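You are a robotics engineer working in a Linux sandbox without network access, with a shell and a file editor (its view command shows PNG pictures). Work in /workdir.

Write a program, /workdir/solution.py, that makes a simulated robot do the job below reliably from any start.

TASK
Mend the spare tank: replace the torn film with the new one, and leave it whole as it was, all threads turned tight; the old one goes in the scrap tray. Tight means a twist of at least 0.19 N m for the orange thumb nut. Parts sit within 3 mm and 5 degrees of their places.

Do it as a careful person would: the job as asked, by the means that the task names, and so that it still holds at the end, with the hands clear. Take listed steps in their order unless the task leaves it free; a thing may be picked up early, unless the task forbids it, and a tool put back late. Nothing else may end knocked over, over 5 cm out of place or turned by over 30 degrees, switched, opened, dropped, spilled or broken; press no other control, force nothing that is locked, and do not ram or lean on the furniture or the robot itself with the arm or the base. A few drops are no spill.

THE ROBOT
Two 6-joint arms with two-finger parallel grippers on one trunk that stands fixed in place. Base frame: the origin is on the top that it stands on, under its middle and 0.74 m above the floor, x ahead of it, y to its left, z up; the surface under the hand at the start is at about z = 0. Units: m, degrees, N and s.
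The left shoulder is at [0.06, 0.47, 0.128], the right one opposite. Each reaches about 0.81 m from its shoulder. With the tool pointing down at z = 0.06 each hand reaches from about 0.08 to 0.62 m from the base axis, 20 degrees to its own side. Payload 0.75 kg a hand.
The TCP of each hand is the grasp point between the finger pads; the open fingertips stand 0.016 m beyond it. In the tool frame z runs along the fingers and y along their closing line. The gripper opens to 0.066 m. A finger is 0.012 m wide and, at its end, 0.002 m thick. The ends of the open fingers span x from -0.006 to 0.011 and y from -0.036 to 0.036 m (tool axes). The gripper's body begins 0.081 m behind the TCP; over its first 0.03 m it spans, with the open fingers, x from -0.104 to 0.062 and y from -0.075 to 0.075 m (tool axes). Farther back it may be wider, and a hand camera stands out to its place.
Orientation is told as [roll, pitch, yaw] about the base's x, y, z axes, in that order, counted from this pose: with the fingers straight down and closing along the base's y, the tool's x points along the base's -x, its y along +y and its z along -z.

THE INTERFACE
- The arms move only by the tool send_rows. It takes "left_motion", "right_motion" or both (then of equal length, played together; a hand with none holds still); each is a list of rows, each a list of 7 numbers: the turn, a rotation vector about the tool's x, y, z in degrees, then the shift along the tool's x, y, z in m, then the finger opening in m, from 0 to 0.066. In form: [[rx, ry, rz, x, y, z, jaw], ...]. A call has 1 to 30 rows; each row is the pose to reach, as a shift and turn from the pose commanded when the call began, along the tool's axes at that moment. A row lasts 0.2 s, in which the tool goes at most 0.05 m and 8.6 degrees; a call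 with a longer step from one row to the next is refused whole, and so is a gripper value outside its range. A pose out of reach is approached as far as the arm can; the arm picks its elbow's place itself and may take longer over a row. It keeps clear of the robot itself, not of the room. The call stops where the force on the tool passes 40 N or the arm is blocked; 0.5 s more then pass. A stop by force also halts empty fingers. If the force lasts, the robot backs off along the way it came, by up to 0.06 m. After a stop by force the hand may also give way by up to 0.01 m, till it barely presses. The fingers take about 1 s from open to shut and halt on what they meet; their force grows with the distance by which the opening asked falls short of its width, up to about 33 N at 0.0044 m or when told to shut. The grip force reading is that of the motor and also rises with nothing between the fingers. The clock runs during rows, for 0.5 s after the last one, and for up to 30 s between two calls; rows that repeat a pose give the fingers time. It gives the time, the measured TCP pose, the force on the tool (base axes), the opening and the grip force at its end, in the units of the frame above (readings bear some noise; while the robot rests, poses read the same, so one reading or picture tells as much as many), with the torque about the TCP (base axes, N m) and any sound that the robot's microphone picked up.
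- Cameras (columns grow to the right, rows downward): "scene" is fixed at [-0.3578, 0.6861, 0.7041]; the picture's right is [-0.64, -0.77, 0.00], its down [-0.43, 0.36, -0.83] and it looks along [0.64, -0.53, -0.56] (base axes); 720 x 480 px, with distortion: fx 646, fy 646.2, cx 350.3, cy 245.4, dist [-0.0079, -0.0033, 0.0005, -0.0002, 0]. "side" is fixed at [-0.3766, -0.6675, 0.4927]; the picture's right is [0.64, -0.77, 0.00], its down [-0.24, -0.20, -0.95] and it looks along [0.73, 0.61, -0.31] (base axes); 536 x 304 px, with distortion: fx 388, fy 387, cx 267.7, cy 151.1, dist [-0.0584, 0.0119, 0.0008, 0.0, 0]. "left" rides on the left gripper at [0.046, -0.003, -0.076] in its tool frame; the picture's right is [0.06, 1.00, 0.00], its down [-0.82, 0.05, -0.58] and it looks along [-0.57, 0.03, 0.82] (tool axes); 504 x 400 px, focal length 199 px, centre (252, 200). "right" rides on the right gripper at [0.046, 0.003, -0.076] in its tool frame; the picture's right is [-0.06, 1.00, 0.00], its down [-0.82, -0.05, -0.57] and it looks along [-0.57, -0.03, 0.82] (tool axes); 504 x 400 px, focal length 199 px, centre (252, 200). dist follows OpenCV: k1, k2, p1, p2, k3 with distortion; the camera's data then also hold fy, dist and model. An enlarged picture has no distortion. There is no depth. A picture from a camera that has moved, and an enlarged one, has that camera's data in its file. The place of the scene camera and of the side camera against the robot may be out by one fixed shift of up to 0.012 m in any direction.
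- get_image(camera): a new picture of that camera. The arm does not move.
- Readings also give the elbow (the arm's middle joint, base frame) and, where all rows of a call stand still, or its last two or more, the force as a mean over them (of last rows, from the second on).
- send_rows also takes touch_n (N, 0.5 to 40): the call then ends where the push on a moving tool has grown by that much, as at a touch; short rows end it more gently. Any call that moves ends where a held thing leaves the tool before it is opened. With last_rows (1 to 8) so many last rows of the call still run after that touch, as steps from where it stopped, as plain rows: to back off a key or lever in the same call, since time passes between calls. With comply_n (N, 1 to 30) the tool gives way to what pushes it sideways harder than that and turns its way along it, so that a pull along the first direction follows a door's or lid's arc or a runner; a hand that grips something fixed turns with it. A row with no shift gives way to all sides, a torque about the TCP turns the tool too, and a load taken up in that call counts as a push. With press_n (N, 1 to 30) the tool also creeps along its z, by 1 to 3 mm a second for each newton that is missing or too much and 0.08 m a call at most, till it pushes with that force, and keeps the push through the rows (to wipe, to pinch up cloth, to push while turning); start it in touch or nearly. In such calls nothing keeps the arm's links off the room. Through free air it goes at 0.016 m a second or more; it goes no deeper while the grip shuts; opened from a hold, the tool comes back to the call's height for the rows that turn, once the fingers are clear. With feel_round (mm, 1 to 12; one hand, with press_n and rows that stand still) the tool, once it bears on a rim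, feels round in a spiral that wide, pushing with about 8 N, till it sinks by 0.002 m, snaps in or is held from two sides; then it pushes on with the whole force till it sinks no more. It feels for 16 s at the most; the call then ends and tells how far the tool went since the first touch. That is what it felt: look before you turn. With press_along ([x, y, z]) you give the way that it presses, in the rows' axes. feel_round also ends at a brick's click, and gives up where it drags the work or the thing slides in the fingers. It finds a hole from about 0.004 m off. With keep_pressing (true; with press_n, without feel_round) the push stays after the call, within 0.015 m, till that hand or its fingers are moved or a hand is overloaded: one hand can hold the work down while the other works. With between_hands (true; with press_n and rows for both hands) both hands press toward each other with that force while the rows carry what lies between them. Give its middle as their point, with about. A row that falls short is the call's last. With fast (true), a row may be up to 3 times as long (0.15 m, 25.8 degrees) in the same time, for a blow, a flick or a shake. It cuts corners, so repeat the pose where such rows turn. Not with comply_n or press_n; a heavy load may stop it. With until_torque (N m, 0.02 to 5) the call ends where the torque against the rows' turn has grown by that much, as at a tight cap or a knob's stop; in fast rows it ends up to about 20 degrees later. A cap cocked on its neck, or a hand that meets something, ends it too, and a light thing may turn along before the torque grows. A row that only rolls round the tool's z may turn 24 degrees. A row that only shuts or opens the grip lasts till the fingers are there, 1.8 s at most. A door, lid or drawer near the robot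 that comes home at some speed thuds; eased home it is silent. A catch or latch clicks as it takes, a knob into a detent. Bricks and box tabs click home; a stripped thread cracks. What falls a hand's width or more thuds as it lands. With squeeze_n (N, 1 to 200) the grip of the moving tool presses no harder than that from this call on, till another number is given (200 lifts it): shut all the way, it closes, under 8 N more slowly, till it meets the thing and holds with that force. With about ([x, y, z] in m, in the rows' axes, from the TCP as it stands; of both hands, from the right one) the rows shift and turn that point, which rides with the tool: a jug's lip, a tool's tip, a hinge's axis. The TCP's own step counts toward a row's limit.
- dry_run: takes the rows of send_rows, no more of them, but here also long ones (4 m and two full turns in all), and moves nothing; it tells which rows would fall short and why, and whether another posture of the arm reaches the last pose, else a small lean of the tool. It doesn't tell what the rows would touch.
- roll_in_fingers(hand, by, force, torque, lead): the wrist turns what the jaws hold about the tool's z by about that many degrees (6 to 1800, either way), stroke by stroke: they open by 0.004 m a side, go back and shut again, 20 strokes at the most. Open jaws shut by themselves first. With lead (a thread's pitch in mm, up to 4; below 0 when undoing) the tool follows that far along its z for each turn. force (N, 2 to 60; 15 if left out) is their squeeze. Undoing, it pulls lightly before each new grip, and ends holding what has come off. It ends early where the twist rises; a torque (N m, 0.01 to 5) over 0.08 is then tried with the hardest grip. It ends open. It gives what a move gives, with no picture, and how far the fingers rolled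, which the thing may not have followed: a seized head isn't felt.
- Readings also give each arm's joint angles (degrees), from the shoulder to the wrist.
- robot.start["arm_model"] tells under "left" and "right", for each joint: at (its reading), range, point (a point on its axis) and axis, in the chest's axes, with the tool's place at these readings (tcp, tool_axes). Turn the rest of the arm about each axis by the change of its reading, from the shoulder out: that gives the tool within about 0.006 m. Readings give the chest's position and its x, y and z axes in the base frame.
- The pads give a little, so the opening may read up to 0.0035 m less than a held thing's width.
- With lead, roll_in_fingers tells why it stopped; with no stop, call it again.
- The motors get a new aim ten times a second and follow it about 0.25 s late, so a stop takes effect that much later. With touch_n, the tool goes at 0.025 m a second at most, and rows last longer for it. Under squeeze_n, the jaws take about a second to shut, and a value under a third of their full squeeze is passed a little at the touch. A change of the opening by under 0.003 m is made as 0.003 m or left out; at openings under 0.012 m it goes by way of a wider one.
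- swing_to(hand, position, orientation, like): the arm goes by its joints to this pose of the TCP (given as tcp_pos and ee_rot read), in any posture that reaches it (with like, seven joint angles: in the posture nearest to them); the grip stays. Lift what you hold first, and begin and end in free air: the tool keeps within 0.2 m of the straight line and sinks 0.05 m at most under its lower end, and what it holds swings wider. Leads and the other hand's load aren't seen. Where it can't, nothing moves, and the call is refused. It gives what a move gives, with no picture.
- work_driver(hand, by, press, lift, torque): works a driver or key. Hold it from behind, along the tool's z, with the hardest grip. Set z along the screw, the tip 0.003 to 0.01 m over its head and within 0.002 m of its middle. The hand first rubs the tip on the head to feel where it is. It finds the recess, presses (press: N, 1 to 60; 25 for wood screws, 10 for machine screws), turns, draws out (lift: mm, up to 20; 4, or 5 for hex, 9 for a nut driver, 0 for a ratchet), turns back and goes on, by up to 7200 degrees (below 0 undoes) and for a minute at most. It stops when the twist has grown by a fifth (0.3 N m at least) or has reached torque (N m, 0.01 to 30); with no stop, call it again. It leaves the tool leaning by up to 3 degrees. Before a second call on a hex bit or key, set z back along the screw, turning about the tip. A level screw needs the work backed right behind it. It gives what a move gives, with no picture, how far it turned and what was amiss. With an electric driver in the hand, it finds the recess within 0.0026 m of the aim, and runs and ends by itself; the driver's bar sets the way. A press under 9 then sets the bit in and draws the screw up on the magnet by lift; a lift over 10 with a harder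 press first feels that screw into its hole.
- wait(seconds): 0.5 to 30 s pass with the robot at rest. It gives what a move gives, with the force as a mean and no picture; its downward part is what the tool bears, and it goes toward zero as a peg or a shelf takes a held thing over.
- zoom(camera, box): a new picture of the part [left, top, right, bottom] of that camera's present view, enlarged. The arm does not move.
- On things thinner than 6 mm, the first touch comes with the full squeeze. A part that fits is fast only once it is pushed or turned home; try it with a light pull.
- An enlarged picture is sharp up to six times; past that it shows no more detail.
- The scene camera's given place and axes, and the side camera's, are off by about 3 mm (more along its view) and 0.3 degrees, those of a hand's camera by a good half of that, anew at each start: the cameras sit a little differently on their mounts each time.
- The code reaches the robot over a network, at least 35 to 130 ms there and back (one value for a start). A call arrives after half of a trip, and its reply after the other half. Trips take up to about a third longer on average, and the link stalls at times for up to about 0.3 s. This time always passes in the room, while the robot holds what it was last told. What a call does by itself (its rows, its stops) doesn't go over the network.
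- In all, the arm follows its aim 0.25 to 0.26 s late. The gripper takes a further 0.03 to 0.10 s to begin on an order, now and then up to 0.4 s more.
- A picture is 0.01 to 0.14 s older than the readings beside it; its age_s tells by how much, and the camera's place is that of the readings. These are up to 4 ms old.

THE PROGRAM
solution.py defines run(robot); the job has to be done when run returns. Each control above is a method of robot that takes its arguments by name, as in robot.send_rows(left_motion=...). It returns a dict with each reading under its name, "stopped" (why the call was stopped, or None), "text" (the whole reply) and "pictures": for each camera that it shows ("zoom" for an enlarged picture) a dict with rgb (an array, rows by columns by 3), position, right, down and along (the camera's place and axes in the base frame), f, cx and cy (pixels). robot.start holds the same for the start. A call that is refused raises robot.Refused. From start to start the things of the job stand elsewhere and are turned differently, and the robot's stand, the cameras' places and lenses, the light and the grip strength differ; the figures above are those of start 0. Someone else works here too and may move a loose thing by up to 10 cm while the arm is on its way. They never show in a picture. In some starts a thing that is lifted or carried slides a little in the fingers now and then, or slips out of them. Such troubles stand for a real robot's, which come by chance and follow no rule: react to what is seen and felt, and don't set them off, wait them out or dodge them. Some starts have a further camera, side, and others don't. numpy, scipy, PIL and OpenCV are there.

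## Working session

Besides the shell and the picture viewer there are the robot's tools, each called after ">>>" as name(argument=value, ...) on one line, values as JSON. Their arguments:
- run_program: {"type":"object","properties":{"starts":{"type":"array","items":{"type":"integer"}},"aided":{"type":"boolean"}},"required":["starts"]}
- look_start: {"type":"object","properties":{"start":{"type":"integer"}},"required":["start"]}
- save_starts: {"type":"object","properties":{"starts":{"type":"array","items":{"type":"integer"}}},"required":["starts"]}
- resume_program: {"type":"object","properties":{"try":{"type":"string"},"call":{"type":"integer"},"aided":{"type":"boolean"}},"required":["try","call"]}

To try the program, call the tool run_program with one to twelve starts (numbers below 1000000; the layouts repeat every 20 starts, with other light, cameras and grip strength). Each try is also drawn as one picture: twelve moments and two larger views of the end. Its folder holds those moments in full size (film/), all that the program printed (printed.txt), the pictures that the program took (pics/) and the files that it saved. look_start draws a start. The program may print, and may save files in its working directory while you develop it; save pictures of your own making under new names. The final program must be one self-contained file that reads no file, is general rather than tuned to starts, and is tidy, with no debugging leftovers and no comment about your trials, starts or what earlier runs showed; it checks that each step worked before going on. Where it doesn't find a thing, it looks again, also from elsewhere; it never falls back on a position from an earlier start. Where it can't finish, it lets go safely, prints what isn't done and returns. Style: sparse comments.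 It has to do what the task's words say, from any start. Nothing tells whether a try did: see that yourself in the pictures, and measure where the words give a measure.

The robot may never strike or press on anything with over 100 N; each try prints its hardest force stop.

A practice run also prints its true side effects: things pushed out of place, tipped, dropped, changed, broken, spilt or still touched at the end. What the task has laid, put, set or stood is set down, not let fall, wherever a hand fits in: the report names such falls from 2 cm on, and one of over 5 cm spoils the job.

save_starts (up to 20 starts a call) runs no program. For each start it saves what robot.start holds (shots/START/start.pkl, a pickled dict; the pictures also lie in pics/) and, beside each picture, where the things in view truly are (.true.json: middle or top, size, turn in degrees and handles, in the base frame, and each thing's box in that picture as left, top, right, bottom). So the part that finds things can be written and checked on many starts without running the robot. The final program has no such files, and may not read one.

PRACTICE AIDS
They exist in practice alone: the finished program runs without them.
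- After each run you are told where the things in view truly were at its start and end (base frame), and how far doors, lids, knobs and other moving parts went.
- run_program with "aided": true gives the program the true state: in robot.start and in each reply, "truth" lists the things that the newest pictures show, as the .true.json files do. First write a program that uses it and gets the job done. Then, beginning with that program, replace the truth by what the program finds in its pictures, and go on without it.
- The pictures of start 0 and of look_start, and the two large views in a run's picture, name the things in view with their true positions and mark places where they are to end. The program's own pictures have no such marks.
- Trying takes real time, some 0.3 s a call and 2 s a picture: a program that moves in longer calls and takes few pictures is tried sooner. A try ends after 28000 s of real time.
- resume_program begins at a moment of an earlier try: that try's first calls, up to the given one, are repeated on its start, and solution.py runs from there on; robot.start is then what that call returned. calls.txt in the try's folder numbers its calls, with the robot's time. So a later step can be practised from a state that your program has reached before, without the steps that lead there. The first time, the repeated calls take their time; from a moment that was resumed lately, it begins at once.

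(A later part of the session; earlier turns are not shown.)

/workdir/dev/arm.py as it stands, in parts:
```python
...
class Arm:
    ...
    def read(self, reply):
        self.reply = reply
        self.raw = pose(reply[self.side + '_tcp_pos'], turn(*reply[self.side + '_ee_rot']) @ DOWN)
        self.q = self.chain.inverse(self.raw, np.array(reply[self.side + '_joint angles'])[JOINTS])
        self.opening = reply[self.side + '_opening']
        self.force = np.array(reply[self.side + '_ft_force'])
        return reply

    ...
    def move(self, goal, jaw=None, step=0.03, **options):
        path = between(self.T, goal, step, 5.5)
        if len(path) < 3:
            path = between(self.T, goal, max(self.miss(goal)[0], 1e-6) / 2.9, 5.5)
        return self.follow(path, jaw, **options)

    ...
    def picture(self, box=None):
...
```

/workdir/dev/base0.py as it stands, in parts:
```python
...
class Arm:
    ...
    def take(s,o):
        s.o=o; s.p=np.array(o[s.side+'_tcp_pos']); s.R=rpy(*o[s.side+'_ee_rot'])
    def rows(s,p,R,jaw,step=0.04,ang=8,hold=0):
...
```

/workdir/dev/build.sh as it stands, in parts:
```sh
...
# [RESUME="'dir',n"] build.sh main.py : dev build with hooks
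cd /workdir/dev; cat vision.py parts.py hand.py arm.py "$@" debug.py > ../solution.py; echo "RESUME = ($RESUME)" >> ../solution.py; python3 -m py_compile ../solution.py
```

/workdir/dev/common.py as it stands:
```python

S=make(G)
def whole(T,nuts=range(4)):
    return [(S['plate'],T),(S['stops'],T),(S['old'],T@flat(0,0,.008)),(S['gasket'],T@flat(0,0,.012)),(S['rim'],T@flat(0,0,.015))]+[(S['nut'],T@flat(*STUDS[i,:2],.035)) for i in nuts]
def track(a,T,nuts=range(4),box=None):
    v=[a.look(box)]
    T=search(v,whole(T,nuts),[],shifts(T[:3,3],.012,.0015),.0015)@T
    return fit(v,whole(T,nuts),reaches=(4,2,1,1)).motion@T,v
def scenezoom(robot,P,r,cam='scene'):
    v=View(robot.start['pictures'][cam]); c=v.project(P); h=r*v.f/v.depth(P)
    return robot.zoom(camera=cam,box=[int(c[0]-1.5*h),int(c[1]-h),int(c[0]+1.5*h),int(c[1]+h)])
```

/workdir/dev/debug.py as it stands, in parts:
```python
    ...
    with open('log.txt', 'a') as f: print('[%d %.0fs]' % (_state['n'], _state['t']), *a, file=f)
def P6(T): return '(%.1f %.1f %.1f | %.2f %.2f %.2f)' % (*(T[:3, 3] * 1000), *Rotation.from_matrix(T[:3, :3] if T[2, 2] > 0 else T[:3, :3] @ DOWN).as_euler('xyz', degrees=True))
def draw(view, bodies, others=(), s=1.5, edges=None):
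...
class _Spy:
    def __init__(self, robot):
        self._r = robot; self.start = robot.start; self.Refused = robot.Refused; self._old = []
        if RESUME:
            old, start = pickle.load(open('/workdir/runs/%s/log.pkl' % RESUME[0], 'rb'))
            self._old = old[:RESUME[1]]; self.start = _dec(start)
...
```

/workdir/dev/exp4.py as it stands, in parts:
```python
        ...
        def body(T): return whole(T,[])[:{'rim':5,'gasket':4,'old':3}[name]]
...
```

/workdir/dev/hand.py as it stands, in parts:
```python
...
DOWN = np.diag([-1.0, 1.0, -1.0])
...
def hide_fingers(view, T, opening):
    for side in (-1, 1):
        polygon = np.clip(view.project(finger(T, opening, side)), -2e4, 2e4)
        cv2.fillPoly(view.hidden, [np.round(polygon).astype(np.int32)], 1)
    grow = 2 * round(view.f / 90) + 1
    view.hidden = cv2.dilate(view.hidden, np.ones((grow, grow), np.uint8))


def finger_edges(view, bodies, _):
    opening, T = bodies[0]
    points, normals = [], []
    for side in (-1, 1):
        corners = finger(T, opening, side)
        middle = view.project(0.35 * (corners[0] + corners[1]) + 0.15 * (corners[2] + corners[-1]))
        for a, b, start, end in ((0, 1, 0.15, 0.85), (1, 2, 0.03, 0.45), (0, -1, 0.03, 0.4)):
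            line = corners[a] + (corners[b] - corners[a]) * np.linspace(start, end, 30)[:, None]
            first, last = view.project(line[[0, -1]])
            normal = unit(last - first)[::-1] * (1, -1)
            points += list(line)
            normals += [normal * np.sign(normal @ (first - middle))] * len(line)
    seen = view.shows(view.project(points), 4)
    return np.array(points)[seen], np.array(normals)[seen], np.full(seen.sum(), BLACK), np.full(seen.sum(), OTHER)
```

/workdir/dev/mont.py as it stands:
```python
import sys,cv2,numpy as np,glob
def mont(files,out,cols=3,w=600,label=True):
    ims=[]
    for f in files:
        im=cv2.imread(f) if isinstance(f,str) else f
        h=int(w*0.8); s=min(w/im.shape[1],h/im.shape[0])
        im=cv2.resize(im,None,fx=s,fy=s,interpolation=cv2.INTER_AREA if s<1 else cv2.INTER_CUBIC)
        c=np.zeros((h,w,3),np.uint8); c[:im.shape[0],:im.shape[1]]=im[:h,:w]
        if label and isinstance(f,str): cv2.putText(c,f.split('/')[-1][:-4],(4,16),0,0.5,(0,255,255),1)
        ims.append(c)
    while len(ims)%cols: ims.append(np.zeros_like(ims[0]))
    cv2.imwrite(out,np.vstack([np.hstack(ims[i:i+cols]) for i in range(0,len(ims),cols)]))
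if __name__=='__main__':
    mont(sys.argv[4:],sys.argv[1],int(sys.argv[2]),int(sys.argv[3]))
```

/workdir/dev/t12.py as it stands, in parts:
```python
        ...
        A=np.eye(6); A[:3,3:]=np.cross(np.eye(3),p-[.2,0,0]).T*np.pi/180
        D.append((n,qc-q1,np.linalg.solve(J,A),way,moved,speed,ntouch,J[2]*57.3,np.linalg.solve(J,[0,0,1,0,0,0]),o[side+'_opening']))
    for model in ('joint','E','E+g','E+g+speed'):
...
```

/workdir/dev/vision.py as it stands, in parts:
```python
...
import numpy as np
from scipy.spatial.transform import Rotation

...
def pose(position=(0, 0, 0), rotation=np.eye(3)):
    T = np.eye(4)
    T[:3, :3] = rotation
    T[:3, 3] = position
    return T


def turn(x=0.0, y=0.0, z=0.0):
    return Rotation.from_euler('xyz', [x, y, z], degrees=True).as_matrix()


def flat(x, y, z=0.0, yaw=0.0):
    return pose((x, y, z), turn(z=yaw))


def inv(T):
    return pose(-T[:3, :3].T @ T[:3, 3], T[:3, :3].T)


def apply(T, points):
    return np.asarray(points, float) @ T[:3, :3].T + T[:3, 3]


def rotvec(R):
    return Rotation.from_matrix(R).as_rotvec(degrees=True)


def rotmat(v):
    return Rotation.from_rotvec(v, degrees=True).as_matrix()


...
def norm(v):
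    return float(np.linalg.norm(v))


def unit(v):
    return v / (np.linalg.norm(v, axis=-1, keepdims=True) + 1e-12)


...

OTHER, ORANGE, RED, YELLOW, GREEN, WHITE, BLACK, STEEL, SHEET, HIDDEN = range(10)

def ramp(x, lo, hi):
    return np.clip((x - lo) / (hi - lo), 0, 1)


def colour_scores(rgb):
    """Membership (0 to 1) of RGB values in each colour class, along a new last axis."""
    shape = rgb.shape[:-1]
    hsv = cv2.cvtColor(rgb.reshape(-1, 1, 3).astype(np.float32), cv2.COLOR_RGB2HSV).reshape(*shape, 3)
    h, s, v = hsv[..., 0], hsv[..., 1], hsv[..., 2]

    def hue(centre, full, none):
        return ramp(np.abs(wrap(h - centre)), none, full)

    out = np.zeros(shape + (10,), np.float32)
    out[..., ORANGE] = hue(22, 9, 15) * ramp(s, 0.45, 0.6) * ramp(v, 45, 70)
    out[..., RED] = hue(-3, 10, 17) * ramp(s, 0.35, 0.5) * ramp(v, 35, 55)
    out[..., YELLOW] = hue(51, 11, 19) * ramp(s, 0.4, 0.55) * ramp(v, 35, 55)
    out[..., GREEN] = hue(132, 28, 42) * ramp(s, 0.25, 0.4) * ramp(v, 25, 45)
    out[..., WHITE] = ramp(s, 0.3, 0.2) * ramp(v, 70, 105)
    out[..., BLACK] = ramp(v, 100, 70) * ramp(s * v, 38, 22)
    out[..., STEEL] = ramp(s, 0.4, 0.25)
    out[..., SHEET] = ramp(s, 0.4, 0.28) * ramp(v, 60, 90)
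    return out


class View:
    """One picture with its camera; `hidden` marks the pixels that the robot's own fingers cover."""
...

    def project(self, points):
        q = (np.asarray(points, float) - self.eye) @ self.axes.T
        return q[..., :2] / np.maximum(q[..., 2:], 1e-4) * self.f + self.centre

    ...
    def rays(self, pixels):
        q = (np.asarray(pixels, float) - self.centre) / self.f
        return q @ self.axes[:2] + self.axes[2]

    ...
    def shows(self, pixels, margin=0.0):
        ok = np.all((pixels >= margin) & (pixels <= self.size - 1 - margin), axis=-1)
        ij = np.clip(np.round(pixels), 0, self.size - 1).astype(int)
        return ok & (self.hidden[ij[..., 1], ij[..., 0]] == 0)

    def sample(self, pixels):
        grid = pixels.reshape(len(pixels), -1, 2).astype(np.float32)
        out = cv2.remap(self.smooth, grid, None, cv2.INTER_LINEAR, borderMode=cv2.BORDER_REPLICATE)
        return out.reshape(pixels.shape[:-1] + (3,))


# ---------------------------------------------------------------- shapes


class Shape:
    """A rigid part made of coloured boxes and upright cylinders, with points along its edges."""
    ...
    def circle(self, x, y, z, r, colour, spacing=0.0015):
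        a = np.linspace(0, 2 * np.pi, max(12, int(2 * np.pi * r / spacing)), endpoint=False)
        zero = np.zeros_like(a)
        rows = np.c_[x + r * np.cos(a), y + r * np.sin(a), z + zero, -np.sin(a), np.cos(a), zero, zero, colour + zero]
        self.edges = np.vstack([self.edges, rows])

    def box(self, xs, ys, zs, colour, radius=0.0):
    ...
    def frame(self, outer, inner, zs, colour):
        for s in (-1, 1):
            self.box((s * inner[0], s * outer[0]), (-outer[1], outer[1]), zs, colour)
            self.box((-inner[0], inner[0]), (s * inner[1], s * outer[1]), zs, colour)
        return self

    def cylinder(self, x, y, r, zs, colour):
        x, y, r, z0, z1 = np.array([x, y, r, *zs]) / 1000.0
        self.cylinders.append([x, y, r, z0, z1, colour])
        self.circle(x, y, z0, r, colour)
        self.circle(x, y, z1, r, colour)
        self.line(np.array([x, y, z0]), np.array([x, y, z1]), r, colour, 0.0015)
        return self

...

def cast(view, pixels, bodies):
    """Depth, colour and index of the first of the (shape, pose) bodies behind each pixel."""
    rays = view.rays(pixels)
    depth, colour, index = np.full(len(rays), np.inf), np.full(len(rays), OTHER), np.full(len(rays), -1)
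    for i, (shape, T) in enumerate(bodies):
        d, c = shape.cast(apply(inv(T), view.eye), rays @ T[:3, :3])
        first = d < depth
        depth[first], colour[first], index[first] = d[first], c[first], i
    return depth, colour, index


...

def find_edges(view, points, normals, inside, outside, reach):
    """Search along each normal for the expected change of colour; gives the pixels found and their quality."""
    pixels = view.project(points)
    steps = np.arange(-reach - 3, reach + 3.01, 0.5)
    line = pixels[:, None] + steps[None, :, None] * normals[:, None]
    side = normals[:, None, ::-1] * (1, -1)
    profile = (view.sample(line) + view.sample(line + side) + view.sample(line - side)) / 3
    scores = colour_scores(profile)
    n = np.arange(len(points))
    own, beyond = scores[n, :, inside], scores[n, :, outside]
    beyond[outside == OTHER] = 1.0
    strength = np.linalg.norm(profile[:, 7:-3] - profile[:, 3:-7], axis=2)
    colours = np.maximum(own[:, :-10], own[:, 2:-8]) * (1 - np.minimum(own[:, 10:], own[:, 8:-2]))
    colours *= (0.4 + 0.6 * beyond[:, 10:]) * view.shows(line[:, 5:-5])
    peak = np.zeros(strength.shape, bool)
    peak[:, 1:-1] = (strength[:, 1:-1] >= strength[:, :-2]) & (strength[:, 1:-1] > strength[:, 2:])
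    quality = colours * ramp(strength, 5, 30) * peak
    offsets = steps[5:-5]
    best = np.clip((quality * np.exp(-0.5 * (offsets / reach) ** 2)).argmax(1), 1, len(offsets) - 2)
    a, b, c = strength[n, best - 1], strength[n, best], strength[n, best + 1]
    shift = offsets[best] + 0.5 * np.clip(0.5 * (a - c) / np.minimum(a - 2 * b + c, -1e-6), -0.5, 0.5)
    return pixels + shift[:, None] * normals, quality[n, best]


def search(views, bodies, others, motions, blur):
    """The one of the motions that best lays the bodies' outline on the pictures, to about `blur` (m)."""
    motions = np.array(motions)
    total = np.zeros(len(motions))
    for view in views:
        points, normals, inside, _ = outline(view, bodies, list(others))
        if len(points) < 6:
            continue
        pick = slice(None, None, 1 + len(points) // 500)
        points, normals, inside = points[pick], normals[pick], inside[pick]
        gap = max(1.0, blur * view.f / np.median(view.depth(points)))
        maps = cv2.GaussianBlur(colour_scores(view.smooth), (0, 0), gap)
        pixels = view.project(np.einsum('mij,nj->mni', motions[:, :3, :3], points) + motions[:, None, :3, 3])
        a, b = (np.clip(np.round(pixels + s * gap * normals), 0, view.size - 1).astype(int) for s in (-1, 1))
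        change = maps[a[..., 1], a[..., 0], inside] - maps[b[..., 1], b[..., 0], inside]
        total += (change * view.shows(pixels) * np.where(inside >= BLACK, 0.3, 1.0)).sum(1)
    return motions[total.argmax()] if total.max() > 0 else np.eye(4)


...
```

```bash
cd /workdir; mkdir -p old && cp -r dev old/dev1 && cd dev && rm -f t[1-8].py t1[0-2].py exp[1-5].py base0.py kin.py common.py && python3 - <<'E'
s=open('vision.py').read()
s=s.replace("OTHER, ORANGE, RED, YELLOW, GREEN, WHITE, BLACK, STEEL, SHEET, HIDDEN = range(10)","OTHER, ORANGE, RED, YELLOW, GREEN, WHITE, BLACK, GREY, TABLE, SHEET, STEEL = range(11)")
s=s.replace("shape + (10,)","shape + (11,)")
s=s.replace("""    out[..., STEEL] = ramp(s, 0.4, 0.25)
""","""    out[..., GREY] = ramp(s, 0.32, 0.22) * ramp(v, 45, 65)
    out[..., TABLE] = hue(210, 16, 28) * ramp(s, 0.2, 0.3) * ramp(v, 40, 60)
""")
s=s.replace("""    def project(self, points):""","""    def move(self, motion):
        self.eye, self.axes = apply(motion, self.eye), self.axes @ motion[:3, :3].T

    def project(self, points):""")
s=s.replace("""

# ---------------------------------------------------------------- shapes
""","""
    def colour_at(self, points, colour):
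        \"\"\"How far each point of a grid shows in that colour; 0 where the point is out of sight.\"\"\"
        pixels = self.project(points)
        return colour_scores(self.sample(pixels))[..., colour] * (self.shows(pixels) & (self.depth(points) > 0.02))


# ---------------------------------------------------------------- shapes
""")
head=s[:s.index("def cast(view, pixels, bodies)")]
fe=s[s.index("def find_edges"):s.index("def search(")]
tail='''class Part:
    """A shape with its pose, and the doubt in that pose (mm and degrees) as a covariance."""

    def __init__(self, name, shape, T, doubt=(0.01,) * 6):
        self.name, self.shape = name, shape
        self.set(T, doubt)

    def set(self, T, doubt):
        self.T, self.cov = T, np.diag(np.square(doubt, dtype=float))

    def loosen(self, doubt):
        self.cov = self.cov + np.diag(np.square(doubt))


def cast(eye, rays, bodies):
    """Depth and colour of the first of the (shape, pose) bodies along each ray."""
    depth, colour = np.full(len(rays), np.inf), np.full(len(rays), OTHER)
    for shape, T in bodies:
        d, c = shape.cast(apply(inv(T), eye), rays @ T[:3, :3])
        first = d < depth
        depth[first], colour[first] = d[first], c[first]
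    return depth, colour


def outline(view, bodies):
    """Edge points that should show as a change of colour: place, normal, colour inside and outside, and body."""
    rows = np.vstack([np.c_[apply(T, s.edges[:, :3]), s.edges[:, 3:6] @ T[:3, :3].T, s.edges[:, 6:], [i] * len(s.edges)]
                      for i, (s, T) in enumerate(bodies)])
    points = rows[:, :3] + rows[:, 6:7] * unit(np.cross(rows[:, 3:6], rows[:, :3] - view.eye))
    pixels = view.project(points)
    keep = (view.depth(points) > 0.02) & view.shows(pixels, 3)
    rows, points, pixels = rows[keep], points[keep], pixels[keep]
    along = view.project(points + 1e-4 * rows[:, 3:6]) - pixels
    normals = unit(along[:, ::-1] * (1, -1))
    depth, own, owner = view.depth(points), rows[:, 7].astype(int), rows[:, 8].astype(int)
    (da, ca), (db, cb) = (cast(view.eye, view.rays(pixels + s * 1.2 * normals), bodies) for s in (-1, 1))
    slack = 0.002 + 5 * depth / view.f
    a_is_own = (ca == own) & (np.abs(da - depth) < slack) & (db > depth - slack)
    b_is_own = (cb == own) & (np.abs(db - depth) < slack) & (da > depth - slack)
    steep = np.linalg.norm(along, axis=1) < 0.3e-4 * view.f / depth
    keep = (ca != cb) & (a_is_own | b_is_own) & ~steep
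    beyond = np.where(b_is_own, ca, cb)
    # Steel mirrors its surroundings, so its edge is where the colour behind it ends.
    steel = own == STEEL
    normals[b_is_own != steel] *= -1
    inside = np.where(steel, np.where(beyond == OTHER, TABLE, beyond), own)
    outside = np.where(steel | (beyond == STEEL), OTHER, beyond)
    return points[keep], normals[keep], inside[keep], outside[keep], owner[keep]


''' + fe + '''def search(view, parts, sought, span, step, yaws=(0.0,)):
    """The level motion, from a grid, that best lays the outline of the sought parts on the picture."""
    points, normals, inside, _, owner = outline(view, [(p.shape, p.T) for p in parts])
    pick = np.flatnonzero(np.array([p in sought for p in parts])[owner] & (inside != TABLE))
    if len(pick) < 6:
        return np.eye(4)
    pick = pick[::1 + len(pick) // 400]
    points, normals, inside = points[pick], normals[pick], inside[pick]
    grid = np.arange(-round(span / step), round(span / step) + 1) * step
    about = points.mean(0)
    turns = [pose(about) @ flat(0, 0, 0, yaw) @ pose(-about) for yaw in yaws]
    motions = np.array([pose((x, y, 0)) @ T for T in turns for x in grid for y in grid])
    gap = max(1.0, step * view.f / np.median(view.depth(points)))
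    maps = cv2.GaussianBlur(colour_scores(view.smooth), (0, 0), gap)
    pixels = view.project(np.einsum('mij,nj->mni', motions[:, :3, :3], points) + motions[:, None, :3, 3])
    a, b = (np.clip(np.round(pixels + s * gap * normals), 0, view.size - 1).astype(int) for s in (-1, 1))
    change = maps[a[..., 1], a[..., 0], inside] - maps[b[..., 1], b[..., 0], inside]
    total = (change * view.shows(pixels) * np.where(inside >= BLACK, 0.3, 1.0)).sum(1)
    total *= 1 - 0.05 * np.linalg.norm(motions[:, :3, :3] @ about + motions[:, :3, 3] - about, axis=1) / span
    return motions[total.argmax()] if total.max() > 0 else np.eye(4)


class Fit:
    """Lays the edges of the parts on pictures from one place, moving each part as far as its doubt allows.

    With an arm, its camera may be off as well. `reaches` are the search distances in mm, round by round;
    `first` gives some parts, or under the arm all that it does not hold, a motion to begin with.
    """

    def __init__(self, views, parts, reaches=(4, 2, 1, 1), arm=None, first=None, edges=outline):
        self.views, self.parts, self.arm = views, list(parts), arm
        self.movers = self.parts + [arm] * bool(arm)
        self.held = [bool(arm) and p is arm.held for p in self.movers]
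        self.pivots = np.array([(arm if held else p).T[:3, 3] for p, held in zip(self.movers, self.held)])
        self.x = np.zeros((len(self.movers), 6))
        for i, mover in enumerate(self.movers):
            M = (first or {}).get(mover, np.eye(4))
            self.x[i] = *(apply(M, self.pivots[i]) - self.pivots[i]) * 1000, *rotvec(M[:3, :3])
        self.prior = block_diag(*[np.linalg.inv(p.cov) for p in self.movers])
        for reach in reaches:
            found = [self.match(view, reach, edges) for view in views]
            for step in range(5):
                self.improve(found, 0.6 ** (step + 1))

    def motion(self, i):
        R = rotmat(self.x[i, 3:])
        return pose(self.pivots[i] + self.x[i, :3] / 1000 - R @ self.pivots[i], R)

    def apparent(self, i):
        return self.motion(-1) @ self.motion(i) if self.arm and not self.held[i] else self.motion(i)

    def match(self, view, reach, edges):
        motions = [self.apparent(i) for i in range(len(self.parts))]
        points, normals, inside, outside, owner = edges(view, [(p.shape, M @ p.T) for p, M in zip(self.parts, motions)])
        found = []
        for i in np.unique(owner):
            own = owner == i
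            scale = view.f / 1000 / np.median(view.depth(points[own]))
            pixels = round(float(np.clip(reach * scale, 2, 60)))
            seen, quality = find_edges(view, points[own], normals[own], inside[own], outside[own], pixels)
            found.append((i, apply(inv(motions[i]), points[own]), normals[own], seen, quality, pixels, scale))
        return found

    def improve(self, found, tightness):
        self.H, g = self.prior.copy(), -self.prior @ self.x.ravel()
        self.matched, self.expected = np.zeros((2, len(self.parts)), int)
        for view, matches in zip(self.views, found):
            for i, points, normals, seen, quality, pixels, scale in matches:
                P = apply(self.apparent(i), points)
                now = view.project(P)
                error = ((seen - now) * normals).sum(1)
                lean = (normals * (now - view.centre)).sum(1, keepdims=True) / view.f
                slope = (normals @ view.axes[:2] - lean * view.axes[2]) * (view.f / view.depth(P))[:, None]
                movers = [i] + [len(self.parts)] * (bool(self.arm) and not self.held[i])
                levers = [P - self.pivots[k] - self.x[k, :3] / 1000 for k in movers]
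                J = np.hstack([np.c_[slope / 1000, np.radians(np.cross(lever, slope))] for lever in levers])
                noise = max(0.6, 0.12 * scale, pixels * tightness)
                weight = quality * (quality > 0.25) / (1 + (error / noise) ** 2) ** 2 / (2.5 * noise) ** 2
                columns = (6 * np.array(movers)[:, None] + np.arange(6)).ravel()
                self.H[np.ix_(columns, columns)] += J.T @ (J * weight[:, None])
                g[columns] += J.T @ (weight * error)
                self.matched[i] += ((quality > 0.25) & (np.abs(error) < max(1.0, 0.4 * scale))).sum()
                self.expected[i] += len(P)
        self.x += np.linalg.solve(self.H, g).reshape(-1, 6)

    def count(self, *parts):
        return sum(self.matched[self.parts.index(p)] for p in parts)

    def share(self, *parts):
        """The share of these parts' edges that lie where the pictures show them."""
        return self.count(*parts) / max(1, sum(self.expected[self.parts.index(p)] for p in parts))

    def accept(self):
        back = inv(self.motion(-1)) if self.arm else np.eye(4)
        cov = np.linalg.inv(self.H)
        for i, mover in enumerate(self.movers):
            mover.cov = cov[6 * i:6 * i + 6, 6 * i:6 * i + 6]
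            if mover is self.arm:
                mover.correct(back)
            elif self.held[i]:
                self.arm.hold = inv(self.arm.T) @ self.motion(i) @ mover.T
            else:
                mover.T = self.motion(i) @ mover.T
        for view in self.views:
            view.move(back)


CELL = 0.003


def level_grid(centre, half, z):
    xs, ys = (c + CELL * np.arange(-round(h / CELL), round(h / CELL) + 1) for c, h in zip(centre, half))
    return np.stack(np.broadcast_arrays(xs[None, :], ys[:, None], z), axis=-1)


def spot(view, bodies, colours, near=(0.2, 0.0), within=(0.45, 0.75), z=0.0, yaws=range(-90, 90, 5), keep=3):
    """The likeliest places of a level group of bodies, by their coloured faces: [(score, pose), ...]."""
    half = 0.025 + max(np.linalg.norm(apply(T, shape.edges[:, :3])[:, :2], axis=1).max() for shape, T in bodies)
    plan, eye = level_grid((0, 0), (half, half), 0.0), np.array([0, 0, 10.0])
    depth, colour = (a.reshape(plan.shape[:2]) for a in cast(eye, plan.reshape(-1, 3) - eye, bodies))
    middle, total = (len(plan) - 1) / 2, 0.0
    for c in colours:
        mask = np.float32(colour == c)
        ring = cv2.dilate(mask, np.ones((11, 11))) - cv2.dilate(mask, np.ones((3, 3)))
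        kernel = mask / mask.sum() - ring / ring.sum()
        grid = level_grid(near, np.add(within, half), z + eye[2] * (1 - np.median(depth[colour == c])))
        image = view.colour_at(grid, c).astype(np.float32)
        turned = (cv2.warpAffine(kernel, cv2.getRotationMatrix2D((middle, middle), -yaw, 1), mask.shape) for yaw in yaws)
        total = total + np.array([cv2.filter2D(image, -1, k, borderType=cv2.BORDER_CONSTANT) for k in turned])
    best = total.max(0) / len(colours) * np.all(np.abs(grid[..., :2] - near) <= within, axis=-1)
    found = []
    for _ in range(keep):
        at = np.unravel_index(best.argmax(), best.shape)
        found.append((float(best[at]), flat(*grid[at][:2], z, yaws[total[:, at[0], at[1]].argmax()])))
        best[np.linalg.norm(grid - grid[at], axis=-1) < 0.02] = 0
    return found
'''
s=(head+tail).replace("from scipy.spatial","from scipy.linalg import block_diag\nfrom scipy.spatial")
open('vision.py','w').write(s)
E
cat > parts.py <<'E'


# ---------------------------------------------------------------- the things (mm; x across the tank, y along it)

G = dict(ox=56, oy=83, ix=41, iy=68, tw=15, t0=4, t1=16, tr=1.5, nr=13.3, nz=5, sz=7, s0=1, s1=17, s2=17, sx=26, sy=51, sr=1.0, hr=3.0, ht=47.3, hr2=2.2, cr=6, shz=2)
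STUDS = np.array([[sx * 0.0485, sy * 0.0755, 0.0] for sx in (-1, 1) for sy in (-1, 1)])


def make(G):
    OUTER, INNER = (G['ox'], G['oy']), (G['ix'], G['iy'])
    def film(colour):
        shape = Shape().frame(OUTER, INNER, (0, 4), colour)
        shape.box((-INNER[0], INNER[0]), (-INNER[1], INNER[1]), (G['shz'] - .5, G['shz']), SHEET)
        for s in (-1, 1):
            shape.box((-G['tw'], G['tw']), (s * (83 + G['t0']), s * (83 + G['t1'])), (0, 20), colour, G['tr'])
            shape.box((-G['tw'], G['tw']), (s * 83, s * (84 + G['t0'])), (0, 4), colour)
        return shape
    gasket = Shape().frame(OUTER, INNER, (0, 3), RED)
    for s in (-1, 1):
        gasket.box((s * (56 + G['t0']), s * (56 + G['t1'])), (-G['tw'], G['tw']), (0, 18), RED, G['tr'])
        gasket.box((s * 56, s * (57 + G['t0'])), (-G['tw'], G['tw']), (0, 3), RED)
    rim = Shape().frame(OUTER, INNER, (0, 20), BLACK)
    nut = Shape().cylinder(0, 0, G['nr'], (G['nz'], 15), ORANGE).cylinder(0, 0, G['cr'], (0, G['nz']), ORANGE)
    stops = Shape()
    plate = Shape().frame(OUTER, INNER, (0, 8), STEEL)
    for sx in (-1, 1):
        for sy in (-1, 1):
            stops.box((sx * G['sx'], sx * (56 + G['s1'])), (sy * (83 + G['s0']), sy * (83 + G['s2'])), (0, G['sz']), WHITE, G['sr'])
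            stops.box((sx * (56 + G['s0']), sx * (56 + G['s1'])), (sy * G['sy'], sy * (84 + G['s0'])), (0, G['sz']), WHITE, G['sr'])
            plate.cylinder(sx * 48.5, sy * 75.5, G['hr'], (8, G['ht']), STEEL)
            plate.cylinder(sx * 48.5, sy * 75.5, G['hr2'], (G['ht'], 48), STEEL)
    return dict(old=film(YELLOW), new=film(GREEN), gasket=gasket, rim=rim, nut=nut, stops=stops, plate=plate)
E
python3 - <<'E'
s=open('/workdir/dev/hand.py').read()
s=s.replace("def finger_edges(view, bodies, _):","def finger_edges(view, bodies):")
s=s.replace("""    return np.array(points)[seen], np.array(normals)[seen], np.full(seen.sum(), BLACK), np.full(seen.sum(), OTHER)""","""    return np.array(points)[seen], np.array(normals)[seen], *(np.full(seen.sum(), v) for v in (BLACK, OTHER, 0))""")
open('/workdir/dev/hand.py','w').write(s)
E
cat > tools.py <<'E'
import json,sys,os,glob,pickle
sys.path.insert(0,'/workdir/dev')
for _f in('vision','parts','hand'): exec(open('/workdir/dev/%s.py'%_f).read())
from mont import mont
np.set_printoptions(precision=3,suppress=True,linewidth=170)
def P6(T): return '(%.1f %.1f %.1f | %.2f %.2f %.2f)' % (*(T[:3, 3] * 1000), *Rotation.from_matrix(T[:3, :3] if T[2, 2] > 0 else T[:3, :3] @ DOWN).as_euler('xyz', degrees=True))
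def draw(view,parts,s=2,edges=outline):
    im=cv2.resize(np.clip(view.rgb*1.2,0,255).astype(np.uint8)[...,::-1],None,fx=s,fy=s,interpolation=cv2.INTER_CUBIC)
    cs,_=cv2.findContours(cv2.resize(view.hidden,None,fx=s,fy=s,interpolation=cv2.INTER_NEAREST),cv2.RETR_LIST,cv2.CHAIN_APPROX_NONE)
    cv2.drawContours(im,cs,-1,(255,255,0),1)
    if not parts: return im
    P,N,a,b,o=edges(view,[(p.shape,p.T) for p in parts])
    if len(P)==0: return im
    px=view.project(P); tol=max(1,.4e-3*view.f/np.median(view.depth(P))); seen,q=find_edges(view,P,N,a,b,round(2*tol))
    for p,e,qq in zip(px,seen,q):
        cv2.circle(im,tuple(((p+.5)*s*16-8).astype(int)),20,(0,255,0) if qq>.25 and norm(p-e)<tol else (255,0,255),-1,cv2.LINE_AA,4)
    return im
MOUNT={'right':pose([.046,.003,-.076],Rotation.from_matrix(np.array([[-.0595,.9982,0],[-.8165,-.0487,-.575],[-.574,-.034,.818]]).T).as_matrix()),
'left':pose([.046,-.003,-.076],Rotation.from_matrix(np.array([[.0595,.9982,0],[-.8165,.0487,-.575],[-.574,.034,.818]]).T).as_matrix())}
def tcp(o,side): return pose(o[side+'_tcp_pos'],turn(*o[side+'_ee_rot'])@DOWN)
def hview(pic,T,mount,opening=None):
    v=View(pic); C=T@mount; v.eye=C[:3,3]; v.axes=C[:3,:3].T
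    if opening is not None: hide_fingers(v,T,opening)
    return v
class Cam:
    held=None
    def __init__(s,T,doubt): s.T=T; s.cov=np.diag(np.square(doubt,dtype=float))
    def correct(s,M): s.T=M@s.T
def truths(i):
    T={}
    for f in glob.glob(f'/workdir/shots/{i}/pics/*.true.json'):
        d=json.load(open(f)); d=d if isinstance(d,list) else d.get('things',d)
        for t in d: T.setdefault(t['name'],t)
    return T
class Run:
    def __init__(s,name): s.log,s.start=pickle.load(open('/workdir/runs/%s/log.pkl'%name,'rb'))
    def view(s,n):
        name,kw,o=s.log[n-1]; p=list(o['pictures'].values())[0]; p=dict(p,rgb=cv2.imdecode(p['rgb'],1)); side=kw['camera']
        if side not in('left','right'): return View(p),None
        r=[e[2] for e in s.log[:n] if side+'_tcp_pos' in e[2]][-1]; T=tcp(r,side)
        return hview(p,T,MOUNT[side],r[side+'_opening']),T
E
cat > t1.py <<'E'
from tools import *
R=Run('008_start0')
T0=flat(.24,.06)
def world(S,names):
    d=dict(plate=0,old=.008,gasket=.012,rim=.015)
    return [Part('stops',S['stops'],T0)]+[Part(n,S[n],T0@flat(0,0,d[n]),(.8,.8,.05,.03,.03,.5)) for n in names]
sets=[([155],'plate old gasket rim'),([161],'plate old gasket rim'),([191],'plate old gasket'),([195],'plate old gasket'),([219],'plate old'),([223],'plate old'),([246],'plate'),([248,249],'plate'),([251],'plate'),([252],'plate')]
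S=make(G); data=[]
for ns,names in sets:
    vs=[R.view(n)[0] for n in ns]; T=R.view(ns[0])[1]
    cam=Cam(T0 if T is None else T,(8,8,8,.4,.4,.4) if T is None else (5,5,5,3,3,3)); parts=world(S,names.split())
    M=search(vs[0],parts,parts,.018,.002,range(-6,7,2))
    f=Fit(vs[:1],parts,(5,3,2,1),cam,{cam:M}); f.views=vs; f.accept(); cam.cov=np.diag([4,4,4,1,1,1.]); parts=world(S,names.split())
    f=Fit(vs,parts,(2,1,1),cam); f.accept(); data.append((vs,cam,parts))
    print(ns,f.matched,f.expected,[P6(inv(T0)@p.T) for p in parts[1:2]],None if T is None else rotvec(cam.T[:3,:3]@T[:3,:3].T))
# geometry: per-parameter scan of robust score
def score(G):
    S=make(G); tot=0
    for vs,cam,parts in data:
        for v in vs:
            P,N,a,b,o=outline(v,[(S[p.name],p.T) for p in parts]); sc=v.f/1000/np.median(v.depth(P))
            seen,q=find_edges(v,P,N,a,b,max(2,round(1.5*sc))); e=np.linalg.norm(seen-v.project(P),axis=1)/max(.5,.15*sc)
            tot+=(q/(1+e*e)).sum()
    return tot
for it in range(2):
    for k in ('s1','s2','sx','sy','sz','sr','s0','t0','t1','tw','hr','shz'):
        vals=G[k]+np.array([-1,-.5,-.25,0,.25,.5,1])*(1 if it==0 else .6); sc=[score(dict(G,**{k:v})) for v in vals]
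        G[k]=round(float(vals[np.argmax(sc)]),2); print(k,G[k],np.round(np.array(sc)-max(sc)))
    S=make(G)
    for vs,cam,parts in data:
        cam.cov=np.diag([4,4,4,1,1,1.]); parts[:]=world(S,[p.name for p in parts[1:]]); f=Fit(vs,parts,(2,1,1),cam); f.accept(); print(f.matched,f.expected,P6(inv(T0)@parts[1].T))
print(G)
mont([draw(v,parts) for vs,cam,parts in data for v in vs][1:10],'/tmp/m.png',3,660)
E
cd /workdir; time python3 dev/t1.py
```

```text
[155] [145  68  60  58 200] [171  90 188 163 356] ['(0.3 0.2 -0.0 | -0.00 0.00 -0.06)'] [-0.757  1.029 -2.899]
[161] [ 82  56 105  69 195] [125  72 176 123 339] ['(0.3 0.2 -0.0 | 0.00 0.00 -0.01)'] [-0.642  0.928 -2.663]
[191] [100  43 246 416] [135  84 321 472] ['(-0.2 0.1 -0.0 | 0.00 -0.00 -0.15)'] [-0.283  1.025 -2.89 ]
[195] [ 49  39 198 341] [ 98  73 244 405] ['(-0.1 0.0 -0.0 | 0.00 -0.00 -0.06)'] [-0.616  0.919 -3.151]
[219] [117  61 886] [173  97 935] ['(0.0 0.8 -0.0 | -0.00 0.00 0.16)'] [-0.986  0.605 -2.68 ]
[223] [ 57  44 519] [100  81 539] ['(-0.3 0.2 -0.0 | -0.00 -0.00 0.09)'] [-0.956 -0.46  -2.302]
[246] [300 389] [461 692] ['(0.2 1.2 0.0 | -0.00 -0.00 -0.22)'] [-0.819  0.714 -2.904]
[248, 249] [222 328] [440 665] ['(-0.5 1.0 -0.0 | 0.00 -0.00 -0.01)'] [-0.632  0.339 -2.432]
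[251] [ 70 321] [215 616] ['(-0.4 0.5 -0.0 | 0.00 0.00 -0.02)'] None
[252] [  1 108] [ 70 139] ['(0.1 0.1 0.0 | 0.00 -0.00 -0.05)'] None
s1 17.0 [-269. -162.  -60.    0.  -83. -163. -250.]
s2 17.0 [-169. -107.  -58.    0.  -70. -135. -192.]
sx 27.0 [-41. -34. -29. -25. -20. -15.   0.]
sy 50.0 [  0.  -1. -12. -16. -41. -44. -47.]
sz 7.0 [-178. -105.  -44.    0.  -79. -138. -239.]
sr 0.5 [-279.    0. -146. -124. -149. -198. -292.]
s0 1.0 [  -3.  -45.  -32.    0.  -17.  -26. -105.]
t0 4.0 [ -8.  -6.  -1.   0.  -5. -15. -38.]
t1 16.0 [-129.  -70.  -23.    0.  -32.  -76. -113.]
tw 15.0 [-107.  -64.  -27.    0.  -27.  -62. -114.]
hr 3.0 [-206.  -97.   -4.    0. -155. -274. -393.]
shz 2.0 [-275. -115.  -43.    0.  -11.  -58. -172.]
[173  67  60  58 197] [237  90 188 163 356] (0.3 0.3 -0.0 | -0.00 0.00 -0.03)
[127  57 105  68 192] [175  72 176 123 339] (0.2 0.2 -0.0 | 0.00 0.00 0.02)
[142  44 245 415] [213  85 318 472] (0.0 0.1 -0.0 | 0.00 -0.00 -0.05)
[ 72  39 198 340] [166  73 244 404] (0.3 0.2 -0.0 | 0.00 -0.00 0.09)
[149  62 881] [247  97 926] (-0.1 0.6 -0.0 | -0.00 0.00 0.11)
[ 66  45 518] [125  81 538] (-0.3 0.3 -0.0 | -0.00 -0.00 0.05)
[424 387] [591 691] (0.3 1.1 0.0 | 0.00 -0.00 -0.25)
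[331 335] [531 665] (-0.6 0.9 0.0 | 0.00 -0.00 -0.04)
[ 97 323] [281 616] (-0.2 0.4 -0.0 | -0.00 -0.00 -0.04)
[ 13 108] [ 75 138] (0.1 0.3 -0.0 | -0.00 -0.00 -0.18)
s1 17.0 [-177.  -85.  -28.    0.  -31.  -81. -148.]
s2 17.0 [-142.  -82.  -28.    0.  -50. -101. -162.]
sx 27.6 [-58. -49. -41. -32. -29. -23.   0.]
sy 50.0 [-30. -11.  -4.   0. -26. -31. -39.]
sz 7.0 [-160. -107.  -60.    0.  -33.  -77. -156.]
sr 0.2 [-145.    0. -128. -283. -477. -569. -635.]
s0 0.85 [ -14.   -1.    0.  -16.  -35.  -66. -104.]
t0 4.0 [-10.  -3.  -0.   0.  -2.  -6. -19.]
t1 16.0 [-83. -28.  -5.   0. -14. -42. -86.]
tw 15.0 [-75. -33. -11.   0.  -9. -32. -70.]
hr 2.85 [-145.  -40.    0.  -21. -115. -209. -336.]
shz 2.15 [-151.  -51.  -27.   -1.    0.  -14.  -81.]
[262  65  58  57 203] [290  91 188 163 356] (0.4 0.2 -0.0 | 0.00 0.00 -0.00)
[165  51 101  70 196] [220  72 175 122 339] (0.1 -0.1 -0.0 | 0.00 -0.00 -0.02)
[187  47 249 415] [231  86 312 472] (-0.2 0.1 -0.0 | 0.00 -0.00 -0.12)
[110  38 198 341] [175  72 240 405] (-0.1 0.1 -0.0 | 0.00 -0.00 -0.06)
[252  63 877] [324  98 912] (-0.0 0.8 -0.0 | -0.00 0.00 0.15)
[157  57 515] [206  86 537] (-0.2 0.7 -0.0 | -0.00 -0.00 0.17)
[607 405] [823 699] (0.1 1.0 0.0 | -0.00 -0.00 -0.17)
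[417 327] [678 669] (-0.5 0.8 0.0 | 0.00 -0.00 -0.11)
[118 326] [326 619] (0.0 0.3 0.0 | -0.01 -0.00 -0.02)
[ 14 109] [ 75 138] (-0.2 0.3 -0.0 | -0.00 -0.00 -0.08)
{'ox': 56, 'oy': 83, 'ix': 41, 'iy': 68, 'tw': 15.0, 't0': 4.0, 't1': 16.0, 'tr': 1.5, 'nr': 13.3, 'nz': 5, 'sz': 7.0, 's0': 0.85, 's1': 17.0, 's2': 17.0, 'sx': 27.6, 'sy': 50.0, 'sr': 0.2, 'hr': 2.85, 'ht': 47.3, 'hr2': 2.2, 'cr': 6, 'shz': 2.15}
real	0m55.028s
user	0m52.941s
sys	0m0.514s
```

View /tmp/m.png

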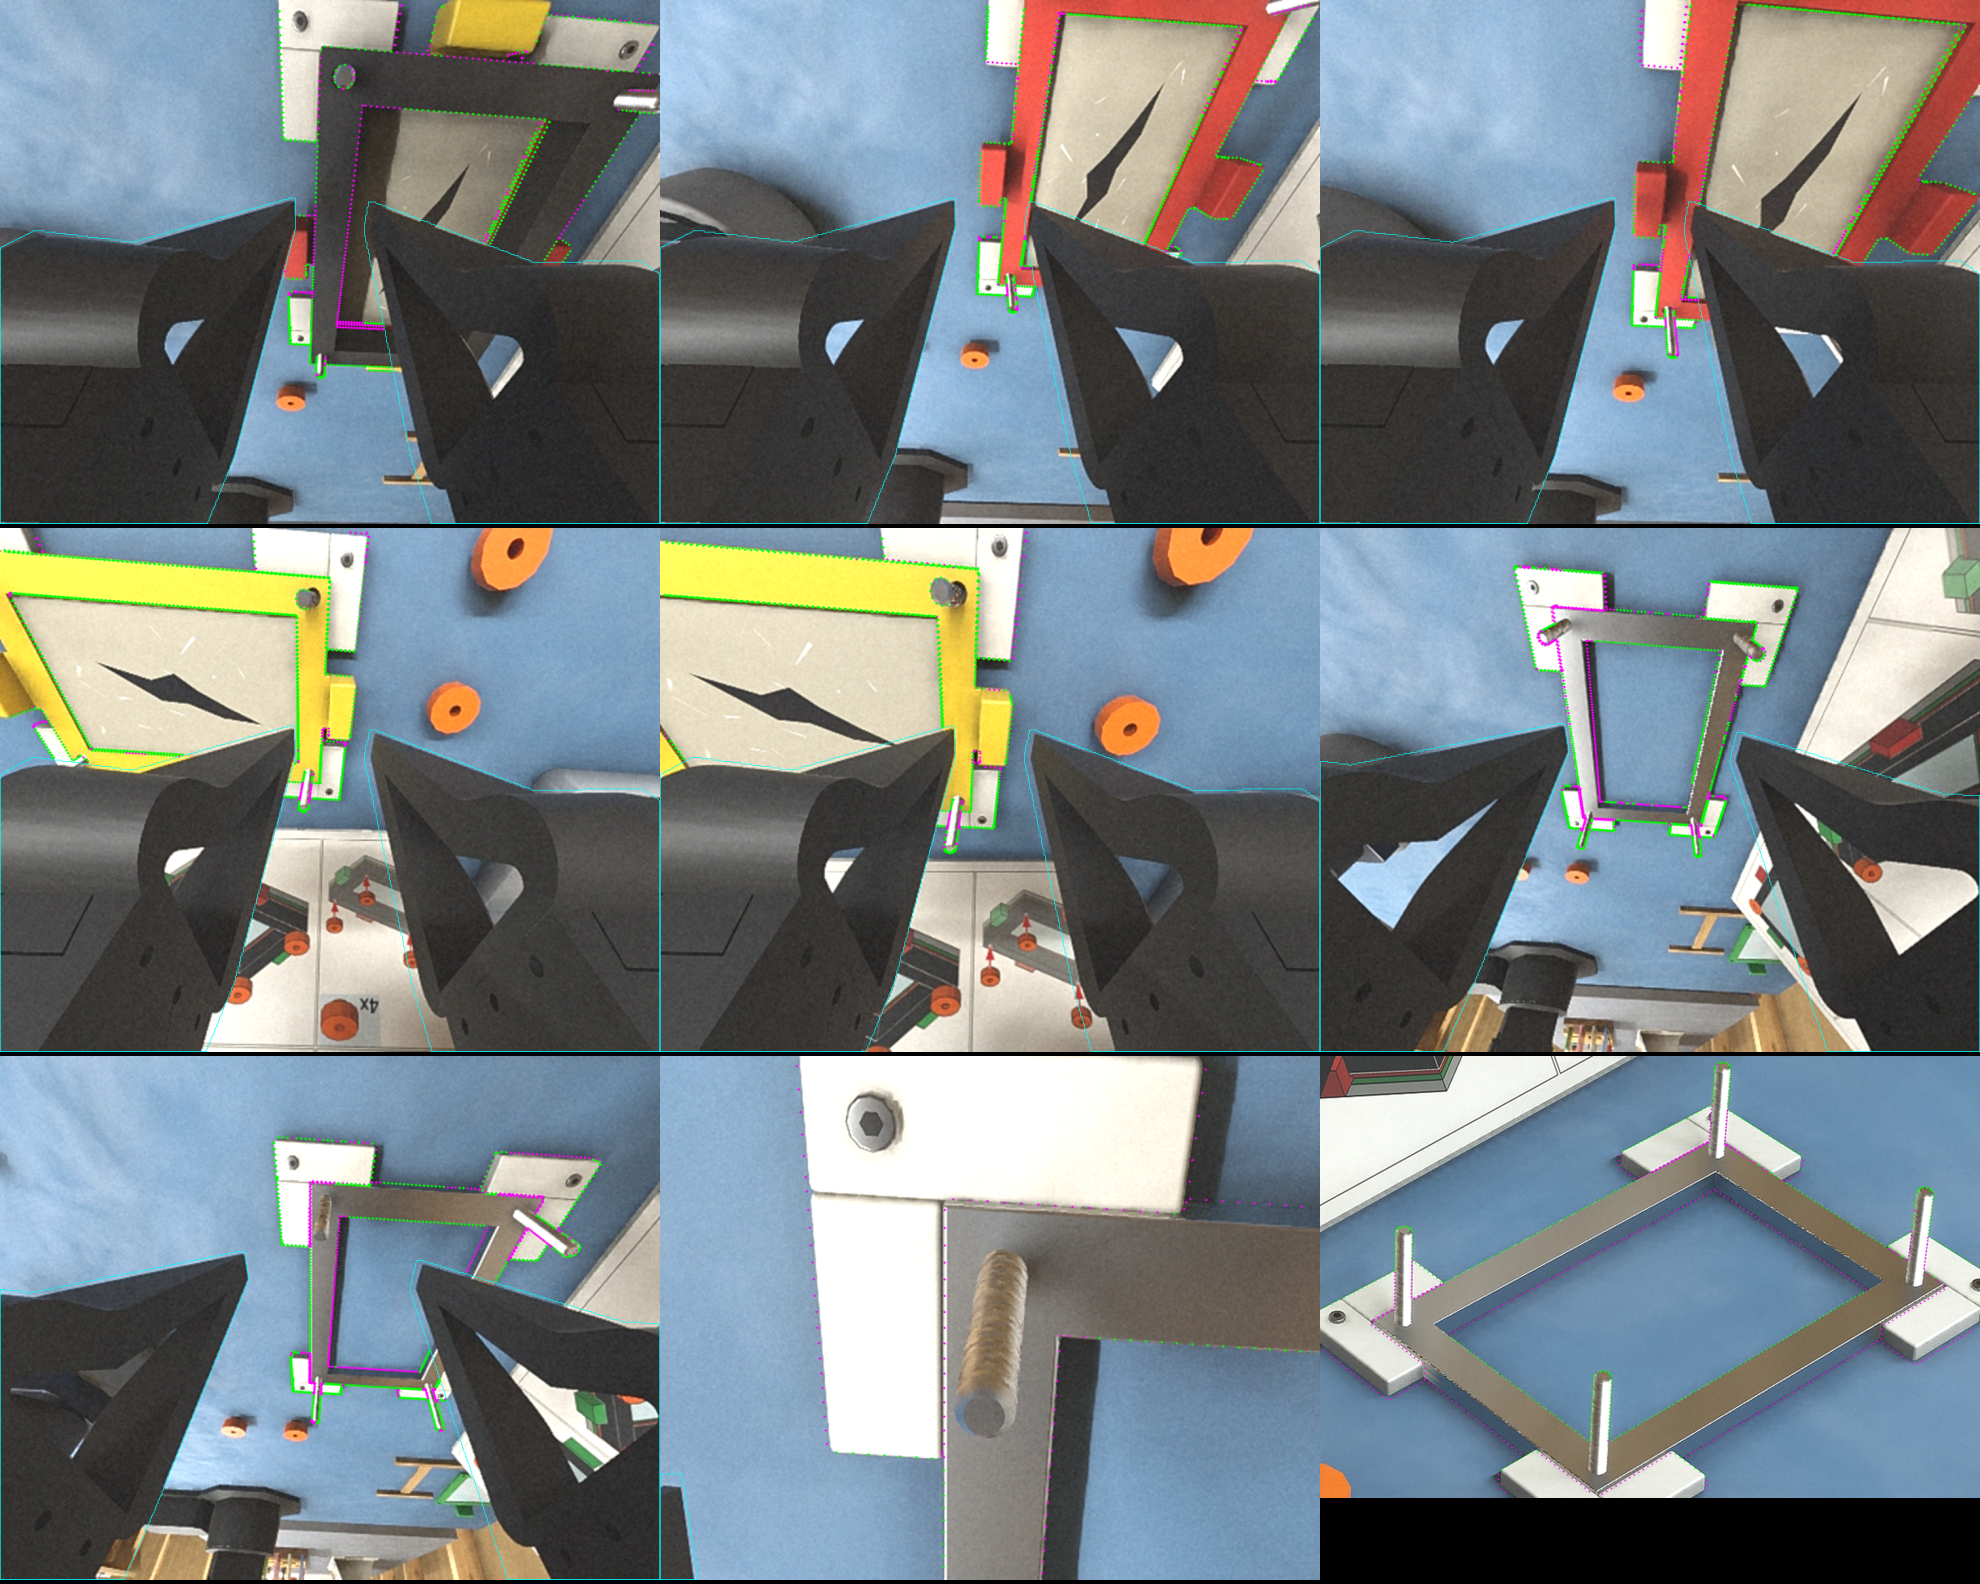

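```bash
cd /workdir; cat > dev/t2.py <<'E'
from tools import *
from collections import defaultdict
R=Run('008_start0')
T0=flat(.24,.06)
G.update(eval(sys.argv[1]))
def world(S,names):
    d=dict(plate=0,old=.008,gasket=.012,rim=.015)
    return [Part('stops',S['stops'],T0)]+[Part(n,S[n],T0@flat(0,0,d[n]),(.8,.8,.05,.03,.03,.5)) for n in names]
sets=[([155],'plate old gasket rim'),([161],'plate old gasket rim'),([191],'plate old gasket'),([195],'plate old gasket'),([219],'plate old'),([223],'plate old'),([246],'plate'),([248,249],'plate'),([251],'plate'),([252],'plate')]
S=make(G); acc=defaultdict(list); data=[]
for ns,names in sets:
    vs=[R.view(n)[0] for n in ns]; T=R.view(ns[0])[1]
    cam=Cam(T0 if T is None else T,(8,8,8,.4,.4,.4) if T is None else (5,5,5,3,3,3)); parts=world(S,names.split())
    M=search(vs[0],parts,parts,.018,.002,range(-6,7,2))
    f=Fit(vs[:1],parts,(5,3,2,1),cam,{cam:M}); f.views=vs; f.accept(); cam.cov=np.diag([4,4,4,1,1,1.]); parts=world(S,names.split())
    f=Fit(vs,parts,(2,1,1),cam); f.accept(); data.append((vs,parts))
    print(ns,f.matched,f.expected,[P6(inv(T0)@p.T) for p in parts[1:2]],None if T is None else (rotvec(cam.T[:3,:3]@T[:3,:3].T),(cam.T-T)[:3,3]*1000))
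    for v in vs:
        P,N,a,b,o=outline(v,[(p.shape,p.T) for p in parts]); sc=v.f/1000/v.depth(P)
        seen,q=find_edges(v,P,N,a,b,max(2,round(2*np.median(sc)))); e=((seen-v.project(P))*N).sum(1)/sc
        for p,ee,qq,oo,s in zip(P,e,q,o,sc):
            if oo==0 and qq>.4 and s>1.2:
                x,y,z=np.abs(apply(inv(T0),p))*1000
                k='outx' if x>71 and 52<y<97 else 'outy' if y>98 and 30<x<70 else 'endx' if x<30 and 85<y<97 else 'endy' if y<52 and 58<x<70 else None
                if k: acc[k,'top' if z>3 else 'bottom'].append(ee)
for k in sorted(acc): print(k,len(acc[k]),np.percentile(acc[k],[25,50,75]))
mont([draw(v,parts) for vs,parts in data for v in vs][5:11],'/tmp/m.png',3,660)
E
python3 dev/t2.py "dict(s0=.5,s1=16.5,s2=16.5,sx=28,sy=50,sr=0.0,hr=3)"
```

```text
[155] [139  66  59  59 204] [147  90 188 163 356] ['(0.5 -0.0 -0.0 | -0.00 0.00 -0.09)'] (array([-0.791,  0.944, -2.909]), array([-3.814, -0.559, -0.054]))
[161] [ 98  57 105  69 205] [115  72 175 122 339] ['(0.5 0.0 -0.0 | 0.00 0.00 -0.02)'] (array([-0.734,  0.926, -2.654]), array([-3.726, -0.432, -0.858]))
[191] [ 81  42 244 416] [113  84 328 472] ['(0.0 0.2 -0.0 | 0.00 -0.00 -0.06)'] (array([-0.342,  0.963, -2.827]), array([-3.783, -2.184, -0.75 ]))
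[195] [ 55  39 198 342] [ 85  72 243 404] ['(0.1 0.1 -0.0 | 0.00 -0.00 0.01)'] (array([-0.609,  0.896, -3.011]), array([-3.154, -1.476, -0.476]))
[219] [112  61 871] [159  98 917] ['(0.1 0.4 -0.0 | -0.00 0.00 0.10)'] (array([-1.277,  0.457, -2.693]), array([-2.195, -2.333, -1.685]))
[223] [ 73  44 515] [103  81 536] ['(-0.2 0.3 -0.0 | -0.00 -0.00 0.05)'] (array([-0.986, -0.82 , -2.309]), array([-3.119, -2.916, -1.766]))
[246] [312 408] [421 689] ['(-0.2 0.7 0.0 | 0.00 -0.00 -0.07)'] (array([-0.84 ,  0.49 , -2.886]), array([-2.95 , -1.502,  0.39 ]))
[248, 249] [264 329] [401 669] ['(-0.8 0.6 0.0 | 0.00 -0.00 0.06)'] (array([-0.705,  0.239, -2.53 ]), array([-3.276, -1.235,  0.19 ]))
[251] [109 324] [285 619] ['(-0.3 0.5 -0.0 | 0.00 0.00 -0.02)'] None
[252] [ 15 108] [ 76 138] ['(-0.3 0.3 -0.0 | -0.00 -0.00 0.03)'] None
('endx', 'bottom') 27 [-0.94  -0.895 -0.625]
('endx', 'top') 55 [-0.171 -0.039  0.035]
('endy', 'top') 71 [-0.097  0.016  0.38 ]
('outx', 'bottom') 26 [-1.005 -0.846 -0.837]
('outx', 'top') 235 [-0.113 -0.045  0.012]
('outy', 'bottom') 50 [-0.236 -0.096  0.018]
('outy', 'top') 171 [-0.554 -0.021  0.017]
```

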